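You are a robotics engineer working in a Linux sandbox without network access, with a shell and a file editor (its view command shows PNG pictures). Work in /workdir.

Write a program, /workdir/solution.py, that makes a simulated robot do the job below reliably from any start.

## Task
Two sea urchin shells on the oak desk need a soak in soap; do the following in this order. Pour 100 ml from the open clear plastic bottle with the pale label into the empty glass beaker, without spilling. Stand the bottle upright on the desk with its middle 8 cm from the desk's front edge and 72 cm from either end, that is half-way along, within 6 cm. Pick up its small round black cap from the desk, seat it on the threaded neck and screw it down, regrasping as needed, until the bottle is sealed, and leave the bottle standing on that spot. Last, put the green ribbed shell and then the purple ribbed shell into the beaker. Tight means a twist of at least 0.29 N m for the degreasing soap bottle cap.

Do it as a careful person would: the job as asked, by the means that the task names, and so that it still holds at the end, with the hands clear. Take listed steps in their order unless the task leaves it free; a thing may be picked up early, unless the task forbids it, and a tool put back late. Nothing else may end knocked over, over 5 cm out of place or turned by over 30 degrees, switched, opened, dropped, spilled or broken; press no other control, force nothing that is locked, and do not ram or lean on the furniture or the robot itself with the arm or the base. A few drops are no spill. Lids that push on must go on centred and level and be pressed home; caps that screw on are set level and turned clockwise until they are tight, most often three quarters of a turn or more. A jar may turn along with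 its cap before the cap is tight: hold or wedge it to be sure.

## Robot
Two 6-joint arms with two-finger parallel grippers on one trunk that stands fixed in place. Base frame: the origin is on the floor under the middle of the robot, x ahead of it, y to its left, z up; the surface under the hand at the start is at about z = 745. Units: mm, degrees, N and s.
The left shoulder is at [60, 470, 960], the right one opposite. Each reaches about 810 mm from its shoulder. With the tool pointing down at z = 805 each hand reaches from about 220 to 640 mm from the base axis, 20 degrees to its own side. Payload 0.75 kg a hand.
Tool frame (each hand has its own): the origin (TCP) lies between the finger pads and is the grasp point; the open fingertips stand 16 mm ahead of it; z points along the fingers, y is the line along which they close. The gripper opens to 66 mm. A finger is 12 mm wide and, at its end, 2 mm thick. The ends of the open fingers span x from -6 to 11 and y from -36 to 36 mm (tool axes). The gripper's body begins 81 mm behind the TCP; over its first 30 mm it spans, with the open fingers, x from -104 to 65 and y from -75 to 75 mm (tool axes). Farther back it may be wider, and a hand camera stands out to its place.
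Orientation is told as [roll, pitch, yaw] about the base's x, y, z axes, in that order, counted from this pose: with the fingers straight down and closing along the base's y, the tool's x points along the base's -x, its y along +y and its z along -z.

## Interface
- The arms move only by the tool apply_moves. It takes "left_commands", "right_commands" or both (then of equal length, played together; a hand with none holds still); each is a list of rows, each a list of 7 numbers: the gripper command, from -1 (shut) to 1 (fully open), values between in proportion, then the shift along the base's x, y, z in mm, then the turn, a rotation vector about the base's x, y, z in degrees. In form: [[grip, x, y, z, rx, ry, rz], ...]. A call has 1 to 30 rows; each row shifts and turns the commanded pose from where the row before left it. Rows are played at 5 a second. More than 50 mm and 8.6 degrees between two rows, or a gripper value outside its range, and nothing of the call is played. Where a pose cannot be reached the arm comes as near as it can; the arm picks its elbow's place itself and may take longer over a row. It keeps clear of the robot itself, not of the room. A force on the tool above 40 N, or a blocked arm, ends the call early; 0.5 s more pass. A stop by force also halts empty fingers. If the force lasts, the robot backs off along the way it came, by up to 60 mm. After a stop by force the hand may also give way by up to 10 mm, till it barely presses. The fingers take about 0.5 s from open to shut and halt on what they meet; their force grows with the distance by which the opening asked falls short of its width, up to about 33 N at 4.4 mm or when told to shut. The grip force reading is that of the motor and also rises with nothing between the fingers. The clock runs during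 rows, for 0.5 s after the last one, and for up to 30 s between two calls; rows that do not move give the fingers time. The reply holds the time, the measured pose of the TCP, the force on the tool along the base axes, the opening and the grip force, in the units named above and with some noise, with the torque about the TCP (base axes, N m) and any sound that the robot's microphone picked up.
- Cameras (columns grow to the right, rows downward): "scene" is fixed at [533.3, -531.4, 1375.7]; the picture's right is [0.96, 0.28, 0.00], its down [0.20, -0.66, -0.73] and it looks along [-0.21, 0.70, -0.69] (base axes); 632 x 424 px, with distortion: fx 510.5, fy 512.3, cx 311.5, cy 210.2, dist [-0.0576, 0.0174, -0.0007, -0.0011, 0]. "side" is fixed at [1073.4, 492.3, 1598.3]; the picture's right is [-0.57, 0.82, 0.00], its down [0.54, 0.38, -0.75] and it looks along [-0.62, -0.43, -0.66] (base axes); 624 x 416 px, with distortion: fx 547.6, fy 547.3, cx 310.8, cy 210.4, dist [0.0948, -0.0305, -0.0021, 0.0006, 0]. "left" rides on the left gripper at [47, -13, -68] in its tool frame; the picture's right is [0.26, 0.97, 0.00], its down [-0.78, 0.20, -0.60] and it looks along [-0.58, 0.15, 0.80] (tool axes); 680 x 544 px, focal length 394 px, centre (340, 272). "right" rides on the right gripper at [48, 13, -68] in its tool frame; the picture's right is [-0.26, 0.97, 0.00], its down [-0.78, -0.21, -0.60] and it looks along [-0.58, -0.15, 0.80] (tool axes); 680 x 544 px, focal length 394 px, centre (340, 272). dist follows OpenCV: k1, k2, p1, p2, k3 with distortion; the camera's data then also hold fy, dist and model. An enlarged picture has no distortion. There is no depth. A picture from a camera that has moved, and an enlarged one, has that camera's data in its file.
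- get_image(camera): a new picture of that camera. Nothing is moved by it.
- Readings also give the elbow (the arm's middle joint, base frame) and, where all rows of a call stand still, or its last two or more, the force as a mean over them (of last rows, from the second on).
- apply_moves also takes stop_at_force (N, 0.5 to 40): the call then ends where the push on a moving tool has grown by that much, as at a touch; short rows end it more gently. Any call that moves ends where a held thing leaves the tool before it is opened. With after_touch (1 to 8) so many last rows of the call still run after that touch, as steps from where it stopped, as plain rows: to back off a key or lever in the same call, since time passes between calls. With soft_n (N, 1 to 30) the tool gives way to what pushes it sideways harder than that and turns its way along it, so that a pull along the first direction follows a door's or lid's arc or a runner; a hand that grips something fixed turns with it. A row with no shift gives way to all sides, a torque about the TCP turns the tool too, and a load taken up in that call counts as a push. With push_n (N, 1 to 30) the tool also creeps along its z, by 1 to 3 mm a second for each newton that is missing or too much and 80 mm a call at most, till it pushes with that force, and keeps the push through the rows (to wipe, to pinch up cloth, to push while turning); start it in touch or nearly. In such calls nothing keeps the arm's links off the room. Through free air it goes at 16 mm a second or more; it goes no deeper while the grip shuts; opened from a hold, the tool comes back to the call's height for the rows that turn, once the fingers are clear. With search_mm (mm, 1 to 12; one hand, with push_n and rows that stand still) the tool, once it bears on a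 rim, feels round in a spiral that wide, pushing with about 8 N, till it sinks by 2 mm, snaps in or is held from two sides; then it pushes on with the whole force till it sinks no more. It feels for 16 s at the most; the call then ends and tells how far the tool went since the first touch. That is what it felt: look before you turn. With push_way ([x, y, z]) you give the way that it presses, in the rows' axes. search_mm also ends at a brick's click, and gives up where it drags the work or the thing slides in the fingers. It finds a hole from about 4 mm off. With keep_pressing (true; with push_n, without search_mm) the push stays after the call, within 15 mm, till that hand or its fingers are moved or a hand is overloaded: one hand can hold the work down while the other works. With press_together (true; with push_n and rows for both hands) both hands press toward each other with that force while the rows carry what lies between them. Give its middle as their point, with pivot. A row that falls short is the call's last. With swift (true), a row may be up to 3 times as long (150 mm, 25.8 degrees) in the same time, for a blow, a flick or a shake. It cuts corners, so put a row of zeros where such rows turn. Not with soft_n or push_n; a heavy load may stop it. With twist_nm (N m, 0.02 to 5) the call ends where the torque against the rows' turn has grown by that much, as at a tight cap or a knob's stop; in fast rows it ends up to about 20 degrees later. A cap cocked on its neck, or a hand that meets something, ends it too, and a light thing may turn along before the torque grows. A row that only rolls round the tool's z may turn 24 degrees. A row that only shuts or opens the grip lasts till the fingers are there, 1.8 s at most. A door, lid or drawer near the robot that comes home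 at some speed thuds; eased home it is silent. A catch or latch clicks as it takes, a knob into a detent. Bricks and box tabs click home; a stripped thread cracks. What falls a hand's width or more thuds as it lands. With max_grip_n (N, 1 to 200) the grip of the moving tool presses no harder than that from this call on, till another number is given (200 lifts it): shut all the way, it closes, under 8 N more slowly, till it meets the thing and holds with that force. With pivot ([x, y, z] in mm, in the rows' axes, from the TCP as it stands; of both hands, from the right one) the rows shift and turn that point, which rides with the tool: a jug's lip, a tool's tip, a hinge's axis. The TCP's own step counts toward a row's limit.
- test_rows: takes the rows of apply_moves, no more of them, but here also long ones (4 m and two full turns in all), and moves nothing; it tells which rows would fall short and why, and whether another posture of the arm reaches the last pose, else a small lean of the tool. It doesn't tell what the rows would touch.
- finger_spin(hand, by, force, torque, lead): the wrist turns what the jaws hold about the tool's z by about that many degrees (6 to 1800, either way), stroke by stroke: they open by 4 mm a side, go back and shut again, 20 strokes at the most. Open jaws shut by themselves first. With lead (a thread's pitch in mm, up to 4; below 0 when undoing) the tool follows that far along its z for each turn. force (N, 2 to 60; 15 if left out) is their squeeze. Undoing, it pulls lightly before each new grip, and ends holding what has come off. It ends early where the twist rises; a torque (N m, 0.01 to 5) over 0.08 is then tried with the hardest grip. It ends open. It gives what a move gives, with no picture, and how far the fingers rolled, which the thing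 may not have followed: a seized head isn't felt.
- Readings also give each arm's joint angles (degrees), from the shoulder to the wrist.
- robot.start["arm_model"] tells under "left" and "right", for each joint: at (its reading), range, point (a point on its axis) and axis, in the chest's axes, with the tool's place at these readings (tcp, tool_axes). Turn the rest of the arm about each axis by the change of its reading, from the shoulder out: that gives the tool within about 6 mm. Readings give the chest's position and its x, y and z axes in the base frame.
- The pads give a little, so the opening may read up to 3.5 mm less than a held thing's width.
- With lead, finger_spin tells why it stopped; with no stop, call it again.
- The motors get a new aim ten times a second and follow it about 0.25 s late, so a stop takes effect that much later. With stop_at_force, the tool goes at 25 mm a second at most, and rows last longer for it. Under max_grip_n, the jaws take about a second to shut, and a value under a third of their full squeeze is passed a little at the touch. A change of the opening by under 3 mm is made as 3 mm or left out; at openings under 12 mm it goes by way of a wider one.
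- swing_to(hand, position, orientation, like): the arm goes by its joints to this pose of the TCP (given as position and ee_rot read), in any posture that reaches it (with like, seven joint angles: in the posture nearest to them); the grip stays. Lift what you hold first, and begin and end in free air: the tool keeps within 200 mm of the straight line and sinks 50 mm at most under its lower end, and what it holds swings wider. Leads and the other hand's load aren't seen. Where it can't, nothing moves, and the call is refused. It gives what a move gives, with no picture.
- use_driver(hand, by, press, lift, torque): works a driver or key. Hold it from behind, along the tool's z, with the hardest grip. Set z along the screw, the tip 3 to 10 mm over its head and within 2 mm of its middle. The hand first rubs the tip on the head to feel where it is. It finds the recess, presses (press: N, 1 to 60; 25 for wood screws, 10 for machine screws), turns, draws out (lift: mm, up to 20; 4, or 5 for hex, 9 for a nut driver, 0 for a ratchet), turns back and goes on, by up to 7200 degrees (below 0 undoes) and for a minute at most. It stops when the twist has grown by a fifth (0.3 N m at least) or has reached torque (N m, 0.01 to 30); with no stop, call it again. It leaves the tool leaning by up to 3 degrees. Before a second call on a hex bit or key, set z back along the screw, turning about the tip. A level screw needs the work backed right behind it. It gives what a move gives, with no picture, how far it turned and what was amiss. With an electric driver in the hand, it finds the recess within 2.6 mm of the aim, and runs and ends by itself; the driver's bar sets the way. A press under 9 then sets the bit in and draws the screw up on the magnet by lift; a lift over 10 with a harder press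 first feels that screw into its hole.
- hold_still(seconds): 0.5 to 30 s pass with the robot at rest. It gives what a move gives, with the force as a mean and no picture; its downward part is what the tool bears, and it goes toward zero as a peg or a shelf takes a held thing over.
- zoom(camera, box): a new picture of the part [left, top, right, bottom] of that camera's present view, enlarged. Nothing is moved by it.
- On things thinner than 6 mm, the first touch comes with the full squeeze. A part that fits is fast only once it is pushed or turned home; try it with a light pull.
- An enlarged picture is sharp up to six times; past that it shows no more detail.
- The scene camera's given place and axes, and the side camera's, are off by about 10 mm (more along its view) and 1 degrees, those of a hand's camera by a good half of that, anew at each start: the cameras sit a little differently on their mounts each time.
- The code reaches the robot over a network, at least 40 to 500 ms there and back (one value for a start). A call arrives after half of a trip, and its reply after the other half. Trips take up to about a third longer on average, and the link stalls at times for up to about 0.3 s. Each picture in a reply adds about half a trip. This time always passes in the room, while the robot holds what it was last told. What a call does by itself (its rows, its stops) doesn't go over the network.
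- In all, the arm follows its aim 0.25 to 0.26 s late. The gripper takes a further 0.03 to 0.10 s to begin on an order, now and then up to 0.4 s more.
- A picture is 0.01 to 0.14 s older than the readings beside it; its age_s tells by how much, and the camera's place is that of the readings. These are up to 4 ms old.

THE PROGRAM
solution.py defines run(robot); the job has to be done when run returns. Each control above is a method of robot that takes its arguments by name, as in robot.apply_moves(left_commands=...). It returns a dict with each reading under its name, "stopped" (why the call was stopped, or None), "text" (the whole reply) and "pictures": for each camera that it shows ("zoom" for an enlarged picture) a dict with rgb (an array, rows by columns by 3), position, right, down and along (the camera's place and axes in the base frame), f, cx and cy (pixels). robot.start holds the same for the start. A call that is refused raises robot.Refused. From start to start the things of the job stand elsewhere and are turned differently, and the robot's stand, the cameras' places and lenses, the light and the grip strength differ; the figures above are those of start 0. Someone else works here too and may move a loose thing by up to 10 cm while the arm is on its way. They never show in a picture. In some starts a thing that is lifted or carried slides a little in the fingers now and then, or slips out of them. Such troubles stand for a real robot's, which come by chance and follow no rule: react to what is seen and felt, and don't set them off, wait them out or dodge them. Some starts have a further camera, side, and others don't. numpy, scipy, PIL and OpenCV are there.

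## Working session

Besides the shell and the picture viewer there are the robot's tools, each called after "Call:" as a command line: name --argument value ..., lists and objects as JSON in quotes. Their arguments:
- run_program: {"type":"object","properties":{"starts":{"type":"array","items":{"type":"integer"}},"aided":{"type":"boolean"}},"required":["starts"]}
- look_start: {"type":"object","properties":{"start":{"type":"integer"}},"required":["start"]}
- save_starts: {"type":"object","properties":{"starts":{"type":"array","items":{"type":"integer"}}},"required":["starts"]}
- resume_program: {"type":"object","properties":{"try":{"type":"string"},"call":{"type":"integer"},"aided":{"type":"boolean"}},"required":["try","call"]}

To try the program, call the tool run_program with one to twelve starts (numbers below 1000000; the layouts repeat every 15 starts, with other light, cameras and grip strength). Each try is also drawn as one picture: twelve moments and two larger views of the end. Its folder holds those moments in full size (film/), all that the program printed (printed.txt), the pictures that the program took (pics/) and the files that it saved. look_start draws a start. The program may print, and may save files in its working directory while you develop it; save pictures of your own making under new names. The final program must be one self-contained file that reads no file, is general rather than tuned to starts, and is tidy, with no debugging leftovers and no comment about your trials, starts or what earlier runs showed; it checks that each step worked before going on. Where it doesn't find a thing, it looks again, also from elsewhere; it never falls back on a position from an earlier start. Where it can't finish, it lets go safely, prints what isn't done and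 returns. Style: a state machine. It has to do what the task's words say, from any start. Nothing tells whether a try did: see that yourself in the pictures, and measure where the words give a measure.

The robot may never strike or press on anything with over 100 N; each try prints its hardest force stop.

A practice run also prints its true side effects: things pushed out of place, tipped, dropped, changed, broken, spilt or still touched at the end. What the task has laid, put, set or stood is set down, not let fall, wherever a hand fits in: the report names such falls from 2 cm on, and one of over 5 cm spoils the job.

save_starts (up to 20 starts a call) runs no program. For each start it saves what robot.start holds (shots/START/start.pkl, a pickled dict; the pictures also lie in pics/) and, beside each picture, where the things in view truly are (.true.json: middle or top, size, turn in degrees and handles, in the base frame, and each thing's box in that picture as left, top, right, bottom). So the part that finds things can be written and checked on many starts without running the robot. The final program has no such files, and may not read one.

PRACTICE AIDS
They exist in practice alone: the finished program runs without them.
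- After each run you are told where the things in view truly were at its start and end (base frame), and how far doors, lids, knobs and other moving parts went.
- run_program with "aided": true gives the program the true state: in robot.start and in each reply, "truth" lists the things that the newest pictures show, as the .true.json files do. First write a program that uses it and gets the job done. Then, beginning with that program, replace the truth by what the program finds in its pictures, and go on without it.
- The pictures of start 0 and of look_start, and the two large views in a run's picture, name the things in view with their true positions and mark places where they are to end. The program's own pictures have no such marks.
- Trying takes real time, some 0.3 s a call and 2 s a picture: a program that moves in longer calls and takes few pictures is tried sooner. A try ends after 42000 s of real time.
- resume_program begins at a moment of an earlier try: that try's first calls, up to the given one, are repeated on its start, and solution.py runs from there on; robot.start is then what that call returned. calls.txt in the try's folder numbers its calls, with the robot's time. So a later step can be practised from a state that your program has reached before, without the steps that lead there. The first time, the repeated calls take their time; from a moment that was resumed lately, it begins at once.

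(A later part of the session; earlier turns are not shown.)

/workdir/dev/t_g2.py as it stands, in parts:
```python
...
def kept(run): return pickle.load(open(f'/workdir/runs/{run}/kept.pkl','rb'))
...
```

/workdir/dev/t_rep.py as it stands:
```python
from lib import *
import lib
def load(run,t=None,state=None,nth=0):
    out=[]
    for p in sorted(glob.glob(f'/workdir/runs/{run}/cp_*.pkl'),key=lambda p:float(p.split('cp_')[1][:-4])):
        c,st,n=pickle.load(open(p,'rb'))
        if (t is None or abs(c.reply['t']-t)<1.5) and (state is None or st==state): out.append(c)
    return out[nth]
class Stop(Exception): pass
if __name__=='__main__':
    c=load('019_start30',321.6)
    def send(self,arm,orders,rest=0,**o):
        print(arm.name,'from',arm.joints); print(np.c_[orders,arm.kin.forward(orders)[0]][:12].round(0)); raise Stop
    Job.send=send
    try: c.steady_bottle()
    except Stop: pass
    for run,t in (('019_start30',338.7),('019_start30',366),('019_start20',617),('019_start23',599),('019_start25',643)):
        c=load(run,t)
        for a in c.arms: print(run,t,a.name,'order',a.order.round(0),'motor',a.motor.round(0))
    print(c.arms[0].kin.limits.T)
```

Call:
run_program --starts '[33,34,35,36,37,38,39,40,41,42,43,44]' --aided false

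```text
start 33: the program ran to its end; ended at 433 s after 259 calls; force stops 0; side effects: none; picture: runs/021_start33/film.png
truly, at the start (base frame, mm): degreasing soap bottle middle [419.0, 256.0, 824.0], turned 137.0 degrees; lab beaker middle [510.0, 262.0, 792.0], turned -90.0 degrees; desk top top [590.0, 210.0, 745.0], turned -90.0 degrees; sea urchin shell middle [444.0, 22.0, 757.0], turned -6.0 degrees; sea urchin shell middle [445.0, 124.0, 757.0], turned 112.0 degrees; degreasing soap bottle cap middle [330.0, 320.0, 753.0], turned -90.0 degrees; folded invoice middle [385.0, 505.0, 745.0], its own corners [[271.0, 534.0, 745.0], [441.0, 401.0, 745.0], [499.0, 476.0, 745.0], [330.0, 609.0, 745.0]], 100% lying open
truly, at the end (base frame, mm): degreasing soap bottle middle [342.0, 197.0, 824.0], turned 104.0 degrees; lab beaker middle [510.0, 262.0, 792.0], turned -90.0 degrees; desk top top [590.0, 210.0, 745.0], turned -90.0 degrees; sea urchin shell middle [444.0, 22.0, 757.0], turned -6.0 degrees; sea urchin shell middle [445.0, 124.0, 757.0], turned 112.0 degrees; degreasing soap bottle cap middle [330.0, 320.0, 753.0], turned -90.0 degrees; keyboard middle [625.0, 155.0, 753.0], turned -89.0 degrees; folded invoice middle [385.0, 505.0, 745.0], its own corners [[271.0, 534.0, 745.0], [441.0, 401.0, 745.0], [499.0, 476.0, 745.0], [330.0, 609.0, 745.0]], 100% lying open; earbud case lid middle [339.0, 700.0, 765.0], turned to -0.0 degrees (shut 0.0, open 110.0); leaflet middle [460.0, 585.0, 745.0], its own corners [[356.0, 617.0, 745.0], [509.0, 488.0, 745.0], [564.0, 553.0, 745.0], [411.0, 682.0, 745.0]], 100% lying open; earbud case middle [340.0, 700.0, 753.0], turned -78.0 degrees
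truly, parts that move: earbud case lid turns from 0 (shut) to 110 (open) degrees: -0 at the start, -0 to -0 on the way, -0 at the end; laptop lid turns from 0 (shut) to 125 (open) degrees: 97 at the start, 97 to 97 on the way, 97 at the end; laptop power button slides from 0 (shut) to 3 (open) mm: -0 at the start, -0 to -0 on the way, -0 at the end; wide monitor power button slides from 0 (shut) to 3 (open) mm: -0 at the start, -0 to -0 on the way, -0 at the end; desk lamp lower arm turns from -30 (shut) to 20 (open) degrees: -0 at the start, -0 to -0 on the way, -0 at the end; desk lamp switch turns from 0 (shut) to 50 (open) degrees: -0 at the start, -0 to -0 on the way, -0 at the end
Poured 96 ml.
Setback in steady_bottle: the right arm did not follow its orders
Setback in steady_bottle: the right arm did not follow its orders
Setback in steady_bottle: the right arm did not follow its orders
Setback in steady_bottle: the right arm did not follow its orders
Setback in steady_bottle: the right arm did not follow its orders
Setback in steady_bottle: the right arm did not follow its orders
Setback in steady_bottle: the right arm did not follow its orders
Setback in steady_bottle: the right arm did not follow its orders
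Setback in steady_bottle: the right arm did not follow its orders
Not done: stand the bottle on its spot; screw the cap down; put the green shell into the beaker; put the purple shell into the beaker

start 34: the program ran to its end; ended at 520 s after 298 calls; force stops 0; side effects: urchin shell is still touched; picture: runs/021_start34/film.png
truly, at the start (base frame, mm): degreasing soap bottle middle [449.0, 250.0, 824.0], turned -173.0 degrees; lab beaker middle [534.0, 135.0, 792.0], turned 9.0 degrees; desk top top [640.0, 160.0, 745.0], turned -90.0 degrees; sea urchin shell middle [458.0, -26.0, 757.0], turned -39.0 degrees; sea urchin shell middle [425.0, 85.0, 757.0], turned -5.0 degrees; degreasing soap bottle cap middle [380.0, 270.0, 753.0], turned -90.0 degrees; mouse mat middle [630.0, -300.0, 746.0], turned -94.0 degrees; computer mouse middle [680.0, -280.0, 767.0], turned -20.0 degrees
truly, at the end (base frame, mm): degreasing soap bottle middle [381.0, 159.0, 824.0], turned -151.0 degrees; lab beaker middle [534.0, 135.0, 792.0], turned 9.0 degrees; desk top top [640.0, 160.0, 745.0], turned -90.0 degrees; sea urchin shell middle [458.0, -25.0, 788.0], turned -39.0 degrees; sea urchin shell middle [425.0, 85.0, 757.0], turned -5.0 degrees; degreasing soap bottle cap middle [381.0, 159.0, 899.0], turned 8.0 degrees; keyboard middle [675.0, 105.0, 753.0], turned -89.0 degrees; mouse mat middle [630.0, -300.0, 746.0], turned -94.0 degrees; computer mouse middle [680.0, -280.0, 767.0], turned -20.0 degrees; china chick middle [830.0, 95.0, 766.0], turned -90.0 degrees
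truly, parts that move: earbud case lid turns from 0 (shut) to 110 (open) degrees: -0 at the start, -0 to -0 on the way, -0 at the end; laptop lid turns from 0 (shut) to 125 (open) degrees: 97 at the start, 97 to 97 on the way, 97 at the end; desk lamp shade turns from -10 (shut) to 45 (open) degrees: -0 at the start, -0 to -0 on the way, -0 at the end
Poured 102 ml.
Setback in take_shell: the left arm did not follow its orders
Setback in take_shell: the left arm did not follow its orders
EXC

start 35: the program ran to its end; ended at 654 s after 348 calls; force stops 0; side effects: none; picture: runs/021_start35/film.png
truly, at the start (base frame, mm): degreasing soap bottle middle [373.0, 69.0, 824.0], turned 59.0 degrees; lab beaker middle [525.0, 296.0, 792.0], turned -101.0 degrees; desk top top [640.0, 160.0, 745.0], turned -90.0 degrees; sea urchin shell middle [463.0, 88.0, 757.0], turned 167.0 degrees; sea urchin shell middle [518.0, 150.0, 757.0], turned 98.0 degrees; degreasing soap bottle cap middle [380.0, 270.0, 753.0], turned -90.0 degrees; folded invoice middle [435.0, 455.0, 745.0], its own corners [[321.0, 484.0, 745.0], [490.0, 351.0, 745.0], [549.0, 426.0, 745.0], [380.0, 559.0, 745.0]], 100% lying open; leaflet middle [510.0, 535.0, 745.0], its own corners [[406.0, 567.0, 745.0], [559.0, 438.0, 745.0], [614.0, 503.0, 745.0], [461.0, 632.0, 745.0]], 100% lying open
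truly, at the end (base frame, mm): degreasing soap bottle middle [380.0, 161.0, 824.0], turned 63.0 degrees; lab beaker middle [525.0, 296.0, 792.0], turned -101.0 degrees; desk top top [640.0, 160.0, 745.0], turned -90.0 degrees; sea urchin shell middle [536.0, 296.0, 782.0], turned -119.0 degrees; sea urchin shell middle [509.0, 295.0, 787.0], turned 119.0 degrees; folded invoice middle [435.0, 455.0, 745.0], its own corners [[321.0, 484.0, 745.0], [490.0, 351.0, 745.0], [549.0, 426.0, 745.0], [380.0, 559.0, 745.0]], 100% lying open; degreasing soap bottle cap middle [380.0, 161.0, 899.0], turned -5.0 degrees; earbud case lid middle [389.0, 650.0, 765.0], turned to -0.0 degrees (shut 0.0, open 110.0); earbud case middle [390.0, 650.0, 753.0], turned -78.0 degrees; leaflet middle [510.0, 535.0, 745.0], its own corners [[406.0, 567.0, 745.0], [559.0, 438.0, 745.0], [614.0, 503.0, 745.0], [461.0, 632.0, 745.0]], 100% lying open
truly, parts that move: earbud case lid turns from 0 (shut) to 110 (open) degrees: -0 at the start, -0 to -0 on the way, -0 at the end; laptop power button slides from 0 (shut) to 3 (open) mm: -0 at the start, -0 to -0 on the way, -0 at the end; laptop lid turns from 0 (shut) to 125 (open) degrees: 97 at the start, 97 to 97 on the way, 97 at the end
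Poured 98 ml.
The job is done.

start 36: the program ran to its end; ended at 462 s after 217 calls; force stops 0; side effects: none; picture: runs/021_start36/film.png
truly, at the start (base frame, mm): degreasing soap bottle middle [439.0, -120.0, 824.0], turned 2.0 degrees; lab beaker middle [601.0, -107.0, 792.0], turned 41.0 degrees; desk top top [672.0, -163.0, 745.0], turned -135.0 degrees; sea urchin shell middle [438.0, -282.0, 757.0], turned 111.0 degrees; sea urchin shell middle [522.0, -185.0, 757.0], turned -111.0 degrees; degreasing soap bottle cap middle [566.0, 99.0, 753.0], turned -135.0 degrees
truly, at the end (base frame, mm): degreasing soap bottle middle [440.0, -117.0, 824.0], turned 3.0 degrees; lab beaker middle [601.0, -107.0, 792.0], turned 41.0 degrees; desk top top [672.0, -163.0, 745.0], turned -135.0 degrees; sea urchin shell middle [438.0, -282.0, 757.0], turned 111.0 degrees; sea urchin shell middle [522.0, -185.0, 757.0], turned -111.0 degrees; degreasing soap bottle cap middle [566.0, 99.0, 753.0], turned -135.0 degrees; folded invoice middle [735.0, 191.0, 745.0], its own corners [[675.0, 292.0, 745.0], [701.0, 78.0, 745.0], [796.0, 90.0, 745.0], [769.0, 303.0, 745.0]], 100% lying open; keyboard middle [658.0, -226.0, 753.0], turned -134.0 degrees; desk lamp shade middle [439.0, -749.0, 1059.0], turned to -0.0 degrees (shut -10.0, open 45.0); leaflet middle [845.0, 194.0, 745.0], its own corners [[794.0, 290.0, 745.0], [811.0, 91.0, 745.0], [896.0, 99.0, 745.0], [879.0, 298.0, 745.0]], 100% lying open; computer mouse middle [389.0, -502.0, 767.0], turned -65.0 degrees; mouse mat middle [339.0, -481.0, 746.0], turned -139.0 degrees; wide monitor power button middle [508.0, -650.0, 861.0], slid to -0.0 (shut 0.0, open 3.0); desk lamp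 lower arm middle [385.0, -831.0, 930.0], turned to -0.0 degrees (shut -30.0, open 20.0); earbud case lid middle [841.0, 361.0, 765.0], turned to -0.0 degrees (shut 0.0, open 110.0); earbud case middle [841.0, 361.0, 753.0], turned -123.0 degrees
truly, parts that move: desk lamp shade turns from -10 (shut) to 45 (open) degrees: -0 at the start, -0 to -0 on the way, -0 at the end; desk lamp upper arm turns from -30 (shut) to 40 (open) degrees: -0 at the start, -0 to -0 on the way, -0 at the end; desk lamp lower arm turns from -30 (shut) to 20 (open) degrees: -0 at the start, -0 to -0 on the way, -0 at the end; desk lamp switch turns from 0 (shut) to 50 (open) degrees: -0 at the start, -0 to -0 on the way, -0 at the end; wide monitor power button slides from 0 (shut) to 3 (open) mm: -0 at the start, -0 to -0 on the way, -0 at the end; earbud case lid turns from 0 (shut) to 110 (open) degrees: -0 at the start, -0 to -0 on the way, -0 at the end
Setback in aim_bottle: the right arm did not follow its orders
Setback in aim_bottle: the right arm did not follow its orders
Setback in aim_bottle: the right arm did not follow its orders
Setback in aim_bottle: the left arm did not follow its orders
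Setback in aim_bottle: the right arm did not follow its orders
Setback in pour: the right arm did not follow its orders
Setback in aim_bottle: the left arm did not follow its orders
Setback in aim_bottle: the left arm did not follow its orders
Setback in aim_bottle: the left arm did not follow its orders
Setback in aim_bottle: the left arm did not follow its orders
Not done: pour the soap; stand the bottle on its spot; screw the cap down; put the green shell into the beaker; put the purple shell into the beaker

start 37: the program ran to its end; ended at 597 s after 342 calls; force stops 0; side effects: urchin shell is still touched; picture: runs/021_start37/film.png
truly, at the start (base frame, mm): degreasing soap bottle middle [393.0, 246.0, 824.0], turned 46.0 degrees; lab beaker middle [525.0, 279.0, 792.0], turned -102.0 degrees; desk top top [640.0, 210.0, 745.0], turned -90.0 degrees; sea urchin shell middle [475.0, 21.0, 757.0], turned 90.0 degrees; sea urchin shell middle [554.0, 42.0, 757.0], turned -134.0 degrees; degreasing soap bottle cap middle [380.0, 320.0, 753.0], turned -90.0 degrees
truly, at the end (base frame, mm): degreasing soap bottle middle [371.0, 195.0, 824.0], turned 42.0 degrees; lab beaker middle [525.0, 279.0, 792.0], turned -102.0 degrees; desk top top [640.0, 210.0, 745.0], turned -90.0 degrees; sea urchin shell middle [527.0, 277.0, 781.0], turned 99.0 degrees; sea urchin shell middle [523.0, 0.0, 787.0], turned -137.0 degrees; keyboard middle [675.0, 155.0, 753.0], turned -89.0 degrees; degreasing soap bottle cap middle [371.0, 195.0, 899.0], turned -14.0 degrees; mouse mat middle [630.0, -250.0, 746.0], turned -94.0 degrees; computer mouse middle [680.0, -230.0, 767.0], turned -20.0 degrees; china chick middle [830.0, 145.0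, 766.0], turned -90.0 degrees; wide monitor power button middle [869.0, -250.0, 861.0], slid to -0.0 (shut 0.0, open 3.0); wide monitor middle [889.0, 120.0, 981.0], turned -90.0 degrees
truly, parts that move: earbud case lid turns from 0 (shut) to 110 (open) degrees: -0 at the start, -0 to -0 on the way, -0 at the end; laptop lid turns from 0 (shut) to 125 (open) degrees: 97 at the start, 97 to 97 on the way, 97 at the end; laptop power button slides from 0 (shut) to 3 (open) mm: -0 at the start, -0 to -0 on the way, -0 at the end; wide monitor power button slides from 0 (shut) to 3 (open) mm: -0 at the start, -0 to -0 on the way, -0 at the end
Setback in aim_bottle: the right arm did not follow its orders
Poured 96 ml.
Setback in take_shell: the purple shell is no longer where it was
Setback in take_shell: the left arm did not follow its orders
EXC

start 38: the program ran to its end; ended at 632 s after 315 calls; force stops 0; side effects: none; picture: runs/021_start38/film.png
truly, at the start (base frame, mm): degreasing soap bottle middle [431.0, 148.0, 824.0], turned -82.0 degrees; lab beaker middle [541.0, 299.0, 792.0], turned 5.0 degrees; desk top top [640.0, 160.0, 745.0], turned -90.0 degrees; sea urchin shell middle [528.0, -48.0, 757.0], turned 167.0 degrees; sea urchin shell middle [463.0, 44.0, 757.0], turned 149.0 degrees; degreasing soap bottle cap middle [380.0, 270.0, 753.0], turned -90.0 degrees; folded invoice middle [435.0, 455.0, 745.0], its own corners [[321.0, 484.0, 745.0], [490.0, 351.0, 745.0], [549.0, 426.0, 745.0], [380.0, 559.0, 745.0]], 100% lying open; leaflet middle [510.0, 535.0, 745.0], its own corners [[406.0, 567.0, 745.0], [559.0, 438.0, 745.0], [614.0, 503.0, 745.0], [461.0, 632.0, 745.0]], 100% lying open; earbud case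 lid middle [389.0, 650.0, 765.0], turned to -0.0 degrees (shut 0.0, open 110.0); earbud case middle [390.0, 650.0, 753.0], turned -78.0 degrees
truly, at the end (base frame, mm): degreasing soap bottle middle [376.0, 159.0, 824.0], turned -93.0 degrees; lab beaker middle [541.0, 299.0, 792.0], turned 5.0 degrees; desk top top [640.0, 160.0, 745.0], turned -90.0 degrees; sea urchin shell middle [528.0, -48.0, 757.0], turned 167.0 degrees; sea urchin shell middle [463.0, 44.0, 757.0], turned 149.0 degrees; keyboard middle [675.0, 105.0, 753.0], turned -89.0 degrees; degreasing soap bottle cap middle [376.0, 159.0, 899.0], turned -22.0 degrees; mouse mat middle [630.0, -300.0, 746.0], turned -94.0 degrees; computer mouse middle [680.0, -280.0, 767.0], turned -20.0 degrees; china chick middle [830.0, 95.0, 766.0], turned -90.0 degrees; wide monitor power button middle [869.0, -300.0, 861.0], slid to -0.0 (shut 0.0, open 3.0); wide monitor middle [889.0, 70.0, 981.0], turned -90.0 degrees
truly, parts that move: earbud case lid turns from 0 (shut) to 110 (open) degrees: -0 at the start, -0 to -0 on the way, -0 at the end; laptop lid turns from 0 (shut) to 125 (open) degrees: 97 at the start, 97 to 97 on the way, 97 at the end; laptop power button slides from 0 (shut) to 3 (open) mm: -0 at the start, -0 to -0 on the way, -0 at the end; wide monitor power button slides from 0 (shut) to 3 (open) mm: -0 at the start, -0 to -0 on the way, -0 at the end
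Poured 98 ml.
Setback in take_shell: the left arm did not follow its orders
Setback in take_shell: the left arm did not follow its orders
Setback in take_shell: the left arm did not follow its orders
Setback in take_shell: the left arm did not follow its orders
Setback in take_shell: the left arm did not follow its orders
Setback in take_shell: the left arm did not follow its orders
Setback in take_shell: the left arm did not follow its orders
Setback in take_shell: the left arm did not follow its orders
Setback in take_shell: the left arm did not follow its orders
Not done: put the green shell into the beaker; put the purple shell into the beaker

start 39: the program ran to its end; ended at 348 s after 212 calls; force stops 0; side effects: none; picture: runs/021_start39/film.png
truly, at the start (base frame, mm): degreasing soap bottle middle [496.0, 107.0, 824.0], turned -128.0 degrees; lab beaker middle [587.0, 247.0, 792.0], turned -141.0 degrees; desk top top [690.0, 160.0, 745.0], turned -90.0 degrees; sea urchin shell middle [471.0, 0.0, 757.0], turned -169.0 degrees; sea urchin shell middle [546.0, -20.0, 757.0], turned -138.0 degrees; degreasing soap bottle cap middle [430.0, 270.0, 753.0], turned -90.0 degrees; folded invoice middle [485.0, 455.0, 745.0], its own corners [[371.0, 484.0, 745.0], [540.0, 351.0, 745.0], [599.0, 426.0, 745.0], [430.0, 559.0, 745.0]], 100% lying open; leaflet middle [560.0, 535.0, 745.0], its own corners [[456.0, 567.0, 745.0], [609.0, 438.0, 745.0], [664.0, 503.0, 745.0], [511.0, 632.0, 745.0]], 100% lying open; earbud case lid middle [439.0, 650.0, 765.0], turned to -0.0 degrees (shut 0.0, open 110.0)
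truly, at the end (base frame, mm): degreasing soap bottle middle [430.0, 165.0, 824.0], turned -128.0 degrees; lab beaker middle [587.0, 247.0, 792.0], turned -141.0 degrees; desk top top [690.0, 160.0, 745.0], turned -90.0 degrees; sea urchin shell middle [471.0, 0.0, 757.0], turned -169.0 degrees; sea urchin shell middle [546.0, -20.0, 757.0], turned -138.0 degrees; degreasing soap bottle cap middle [430.0, 270.0, 753.0], turned -90.0 degrees; keyboard middle [725.0, 105.0, 753.0], turned -89.0 degrees; folded invoice middle [485.0, 455.0, 745.0], its own corners [[371.0, 484.0, 745.0], [540.0, 351.0, 745.0], [599.0, 426.0, 745.0], [430.0, 559.0, 745.0]], 100% lying open; earbud case lid middle [439.0, 650.0, 765.0], turned to -0.0 degrees (shut 0.0, open 110.0); earbud case middle [440.0, 650.0, 753.0], turned -78.0 degrees; leaflet middle [560.0, 535.0, 745.0], its own corners [[456.0, 567.0, 745.0], [609.0, 438.0, 745.0], [664.0, 503.0, 745.0], [511.0, 632.0, 745.0]], 100% lying open
truly, parts that move: earbud case lid turns from 0 (shut) to 110 (open) degrees: -0 at the start, -0 to -0 on the way, -0 at the end; laptop lid turns from 0 (shut) to 125 (open) degrees: 97 at the start, 97 to 97 on the way, 97 at the end; laptop power button slides from 0 (shut) to 3 (open) mm: -0 at the start, -0 to -0 on the way, -0 at the end
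Poured 106 ml.
Setback in steady_bottle: the right arm did not follow its orders
Setback in steady_bottle: the right arm did not follow its orders
Setback in steady_bottle: the right arm did not follow its orders
Setback in steady_bottle: the right arm did not follow its orders
Setback in steady_bottle: the right arm did not follow its orders
Setback in steady_bottle: the right arm did not follow its orders
Setback in steady_bottle: the right arm did not follow its orders
Setback in steady_bottle: the right arm did not follow its orders
Setback in steady_bottle: the right arm did not follow its orders
Not done: stand the bottle on its spot; screw the cap down; put the green shell into the beaker; put the purple shell into the beaker

start 40: the program ran to its end; ended at 598 s after 307 calls; force stops 0; side effects: urchin shell is still touched; picture: runs/021_start40/film.png
truly, at the start (base frame, mm): degreasing soap bottle middle [390.0, 48.0, 824.0], turned 37.0 degrees; lab beaker middle [433.0, 253.0, 792.0], turned -115.0 degrees; desk top top [590.0, 210.0, 745.0], turned -90.0 degrees; sea urchin shell middle [487.0, 0.0, 757.0], turned -124.0 degrees; sea urchin shell middle [428.0, 143.0, 757.0], turned 105.0 degrees; degreasing soap bottle cap middle [330.0, 320.0, 753.0], turned -90.0 degrees
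truly, at the end (base frame, mm): degreasing soap bottle middle [313.0, 206.0, 824.0], turned 10.0 degrees; lab beaker middle [433.0, 253.0, 792.0], turned -115.0 degrees; desk top top [590.0, 210.0, 745.0], turned -90.0 degrees; sea urchin shell middle [490.0, -5.0, 798.0], turned -124.0 degrees; sea urchin shell middle [428.0, 143.0, 757.0], turned 105.0 degrees; keyboard middle [625.0, 155.0, 753.0], turned -89.0 degrees; mouse mat middle [580.0, -250.0, 746.0], turned -94.0 degrees; computer mouse middle [630.0, -230.0, 767.0], turned -20.0 degrees; degreasing soap bottle cap middle [313.0, 206.0, 899.0], turned 26.0 degrees; china chick middle [780.0, 145.0, 766.0], turned -90.0 degrees; wide monitor power button middle [819.0, -250.0, 861.0], slid to -0.0 (shut 0.0, open 3.0); wide monitor middle [839.0, 120.0, 981.0], turned -90.0 degrees; model van middle [905.0, -135.0, 788.0], turned -98.0 degrees
truly, parts that move: earbud case lid turns from 0 (shut) to 110 (open) degrees: -0 at the start, -0 to -0 on the way, -0 at the end; laptop lid turns from 0 (shut) to 125 (open) degrees: 97 at the start, 97 to 97 on the way, 97 at the end; laptop power button slides from 0 (shut) to 3 (open) mm: -0 at the start, -0 to -0 on the way, -0 at the end; wide monitor power button slides from 0 (shut) to 3 (open) mm: -0 at the start, -0 to -0 on the way, -0 at the end
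Poured 96 ml.
Setback in steady_bottle: the right arm did not follow its orders
Setback in steady_bottle: the right arm did not follow its orders
Setback in take_shell: the left arm did not follow its orders
EXC

start 41: the program ran to its end; ended at 786 s after 424 calls; force stops 0; side effects: none; picture: runs/021_start41/film.png
truly, at the start (base frame, mm): degreasing soap bottle middle [427.0, -188.0, 824.0], turned -167.0 degrees; lab beaker middle [521.0, -63.0, 792.0], turned 96.0 degrees; desk top top [566.0, -269.0, 745.0], turned -135.0 degrees; sea urchin shell middle [337.0, -248.0, 757.0], turned -32.0 degrees; sea urchin shell middle [418.0, -291.0, 757.0], turned -135.0 degrees; degreasing soap bottle cap middle [460.0, -7.0, 753.0], turned -135.0 degrees; keyboard middle [552.0, -332.0, 753.0], turned -134.0 degrees; wide monitor middle [678.0, -508.0, 981.0], turned -135.0 degrees
truly, at the end (base frame, mm): degreasing soap bottle middle [377.0, -81.0, 824.0], turned -177.0 degrees; lab beaker middle [521.0, -63.0, 792.0], turned 96.0 degrees; desk top top [566.0, -269.0, 745.0], turned -135.0 degrees; sea urchin shell middle [528.0, -53.0, 781.0], turned -48.0 degrees; sea urchin shell middle [513.0, -73.0, 788.0], turned -107.0 degrees; computer mouse middle [283.0, -608.0, 767.0], turned -65.0 degrees; mouse mat middle [233.0, -587.0, 746.0], turned -139.0 degrees; wide monitor power button middle [402.0, -756.0, 861.0], slid to -0.0 (shut 0.0, open 3.0); desk lamp shade middle [333.0, -855.0, 1059.0], turned to -0.0 degrees (shut -10.0, open 45.0); wide monitor middle [678.0, -508.0, 981.0], turned -135.0 degrees
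truly, parts that move: earbud case lid turns from 0 (shut) to 110 (open) degrees: -0 at the start, -0 to -0 on the way, -0 at the end; desk lamp shade turns from -10 (shut) to 45 (open) degrees: -0 at the start, -0 to -0 on the way, -0 at the end; wide monitor power button slides from 0 (shut) to 3 (open) mm: -0 at the start, -0 to -0 on the way, -0 at the end
Setback in aim_bottle: the right arm did not follow its orders
Setback in aim_bottle: the right arm did not follow its orders
Poured 98 ml.
Setback in seat_cap: the left arm did not follow its orders
Setback in screw_cap: the left arm did not follow its orders
Setback in take_shell: the green shell is no longer where it was
The job is done.

start 42: the program ran to its end; ended at 484 s after 259 calls; force stops 0; side effects: none; picture: runs/021_start42/film.png
truly, at the start (base frame, mm): degreasing soap bottle middle [392.0, -66.0, 824.0], turned -62.0 degrees; lab beaker middle [606.0, -68.0, 792.0], turned 69.0 degrees; desk top top [672.0, -163.0, 745.0], turned -135.0 degrees; sea urchin shell middle [405.0, -285.0, 757.0], turned -108.0 degrees; sea urchin shell middle [535.0, -176.0, 757.0], turned 130.0 degrees; degreasing soap bottle cap middle [566.0, 99.0, 753.0], turned -135.0 degrees; mouse mat middle [340.0, -481.0, 746.0], turned -139.0 degrees; computer mouse middle [389.0, -502.0, 767.0], turned -65.0 degrees
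truly, at the end (base frame, mm): degreasing soap bottle middle [394.0, -64.0, 824.0], turned -63.0 degrees; lab beaker middle [606.0, -68.0, 792.0], turned 69.0 degrees; desk top top [672.0, -163.0, 745.0], turned -135.0 degrees; sea urchin shell middle [405.0, -285.0, 757.0], turned -108.0 degrees; sea urchin shell middle [535.0, -176.0, 757.0], turned 130.0 degrees; desk lamp shade middle [439.0, -749.0, 1059.0], turned to -0.0 degrees (shut -10.0, open 45.0); computer mouse middle [389.0, -502.0, 767.0], turned -65.0 degrees; desk lamp upper arm middle [384.0, -833.0, 1115.0], turned to -0.0 degrees (shut -30.0, open 40.0); mouse mat middle [340.0, -481.0, 746.0], turned -139.0 degrees; wide monitor power button middle [509.0, -650.0, 861.0], slid to -0.0 (shut 0.0, open 3.0); desk lamp lower arm middle [386.0, -831.0, 930.0], turned to -0.0 degrees (shut -30.0, open 20.0); desk lamp switch middle [367.0, -770.0, 783.0], turned to -0.0 degrees (shut 0.0, open 50.0)
truly, parts that move: desk lamp shade turns from -10 (shut) to 45 (open) degrees: -0 at the start, -0 to -0 on the way, -0 at the end; desk lamp upper arm turns from -30 (shut) to 40 (open) degrees: -0 at the start, -0 to -0 on the way, -0 at the end; desk lamp lower arm turns from -30 (shut) to 20 (open) degrees: -0 at the start, -0 to -0 on the way, -0 at the end; desk lamp switch turns from 0 (shut) to 50 (open) degrees: -0 at the start, -0 to -0 on the way, -0 at the end; wide monitor power button slides from 0 (shut) to 3 (open) mm: -0 at the start, -0 to -0 on the way, -0 at the end; earbud case lid turns from 0 (shut) to 110 (open) degrees: -0 at the start, -0 to -0 on the way, -0 at the end
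Setback in aim_bottle: the right arm did not follow its orders
Setback in aim_bottle: the right arm did not follow its orders
Setback in aim_bottle: the right arm did not follow its orders
Setback in aim_bottle: the right arm did not follow its orders
Setback in aim_bottle: the right arm did not follow its orders
Setback in pour: the right arm did not follow its orders
Setback in aim_bottle: the right arm did not follow its orders
Setback in aim_bottle: the right arm did not follow its orders
Setback in aim_bottle: the right arm did not follow its orders
Setback in pour: the right arm did not follow its orders
Setback in pour: the right arm did not follow its orders
Setback in aim_bottle: the right arm did not follow its orders
Not done: pour the soap; stand the bottle on its spot; screw the cap down; put the green shell into the beaker; put the purple shell into the beaker

start 43: the program ran to its end; ended at 713 s after 391 calls; force stops 0; side effects: none; picture: runs/021_start43/film.png
truly, at the start (base frame, mm): degreasing soap bottle middle [384.0, 169.0, 824.0], turned -142.0 degrees; lab beaker middle [501.0, 187.0, 792.0], turned -95.0 degrees; desk top top [590.0, 160.0, 745.0], turned -90.0 degrees; sea urchin shell middle [433.0, -16.0, 757.0], turned -133.0 degrees; sea urchin shell middle [511.0, 99.0, 757.0], turned 83.0 degrees; degreasing soap bottle cap middle [330.0, 270.0, 753.0], turned -90.0 degrees; folded invoice middle [385.0, 455.0, 745.0], its own corners [[271.0, 484.0, 745.0], [441.0, 351.0, 745.0], [499.0, 426.0, 745.0], [330.0, 559.0, 745.0]], 100% lying open
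truly, at the end (base frame, mm): degreasing soap bottle middle [332.0, 156.0, 824.0], turned -168.0 degrees; lab beaker middle [501.0, 187.0, 792.0], turned -95.0 degrees; desk top top [590.0, 160.0, 745.0], turned -90.0 degrees; sea urchin shell middle [510.0, 179.0, 781.0], turned -126.0 degrees; sea urchin shell middle [489.0, 194.0, 786.0], turned 33.0 degrees; folded invoice middle [385.0, 455.0, 745.0], its own corners [[271.0, 484.0, 745.0], [441.0, 351.0, 745.0], [499.0, 426.0, 745.0], [330.0, 559.0, 745.0]], 100% lying open; earbud case lid middle [339.0, 650.0, 765.0], turned to -0.0 degrees (shut 0.0, open 110.0); degreasing soap bottle cap middle [332.0, 156.0, 899.0], turned -10.0 degrees; earbud case middle [340.0, 650.0, 753.0], turned -78.0 degrees; leaflet middle [460.0, 535.0, 745.0], its own corners [[356.0, 567.0, 745.0], [509.0, 438.0, 745.0], [564.0, 503.0, 745.0], [411.0, 632.0, 745.0]], 100% lying open
truly, parts that move: earbud case lid turns from 0 (shut) to 110 (open) degrees: -0 at the start, -0 to -0 on the way, -0 at the end; laptop power button slides from 0 (shut) to 3 (open) mm: -0 at the start, -0 to -0 on the way, -0 at the end; laptop lid turns from 0 (shut) to 125 (open) degrees: 97 at the start, 97 to 97 on the way, 97 at the end
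Setback in aim_bottle: the right arm did not follow its orders
Poured 96 ml.
Setback in take_shell: the left arm did not follow its orders
The job is done.

start 44: the program ran to its end; ended at 417 s after 236 calls; force stops 2, the hardest at 40 N; side effects: none; picture: runs/021_start44/film.png
truly, at the start (base frame, mm): degreasing soap bottle middle [323.0, 75.0, 824.0], turned 89.0 degrees; lab beaker middle [462.0, 258.0, 792.0], turned 29.0 degrees; desk top top [590.0, 210.0, 745.0], turned -90.0 degrees; sea urchin shell middle [420.0, 58.0, 757.0], turned 84.0 degrees; sea urchin shell middle [497.0, 110.0, 757.0], turned -126.0 degrees; degreasing soap bottle cap middle [330.0, 320.0, 753.0], turned -90.0 degrees
truly, at the end (base frame, mm): degreasing soap bottle middle [329.0, 209.0, 824.0], turned 100.0 degrees; lab beaker middle [462.0, 258.0, 792.0], turned 29.0 degrees; desk top top [590.0, 210.0, 745.0], turned -90.0 degrees; sea urchin shell middle [420.0, 58.0, 757.0], turned 84.0 degrees; sea urchin shell middle [497.0, 110.0, 757.0], turned -126.0 degrees; degreasing soap bottle cap middle [330.0, 320.0, 753.0], turned -90.0 degrees; keyboard middle [625.0, 155.0, 753.0], turned -89.0 degrees; folded invoice middle [385.0, 505.0, 745.0], its own corners [[271.0, 534.0, 745.0], [441.0, 401.0, 745.0], [499.0, 476.0, 745.0], [330.0, 609.0, 745.0]], 100% lying open; earbud case lid middle [339.0, 700.0, 765.0], turned to -0.0 degrees (shut 0.0, open 110.0); leaflet middle [460.0, 585.0, 745.0], its own corners [[356.0, 617.0, 745.0], [509.0, 488.0, 745.0], [564.0, 553.0, 745.0], [411.0, 682.0, 745.0]], 100% lying open; earbud case middle [340.0, 700.0, 753.0], turned -78.0 degrees
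truly, parts that move: earbud case lid turns from 0 (shut) to 110 (open) degrees: -0 at the start, -0 to -0 on the way, -0 at the end; wide monitor power button slides from 0 (shut) to 3 (open) mm: -0 at the start, -0 to -0 on the way, -0 at the end; laptop lid turns from 0 (shut) to 125 (open) degrees: 97 at the start, 97 to 97 on the way, 97 at the end; laptop power button slides from 0 (shut) to 3 (open) mm: -0 at the start, -0 to -0 on the way, -0 at the end
Setback in survey: the right arm was stopped: stopped in row 3 (right hand): the force on the tool passed its limit at 40 N (the readings are from after the stop); the commanded pose is now the measured one
Setback in aim_bottle: the right arm was stopped: stopped in row 4 (right hand): the force on the tool passed its limit at 40 N (the readings are from after the stop); the commanded pose is now the measured one
Setback in aim_bottle: the left arm did not follow its orders
Poured 98 ml.
Setback in steady_bottle: the right arm did not follow its orders
Setback in steady_bottle: the right arm did not follow its orders
Setback in steady_bottle: the right arm did not follow its orders
Setback in steady_bottle: the right arm did not follow its orders
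Setback in steady_bottle: the right arm did not follow its orders
Setback in steady_bottle: the right arm did not follow its orders
Setback in steady_bottle: the right arm did not follow its orders
Setback in steady_bottle: the right arm did not follow its orders
Setback in steady_bottle: the right arm did not follow its orders
Not done: stand the bottle on its spot; screw the cap down; put the green shell into the beaker; put the purple shell into the beaker
```

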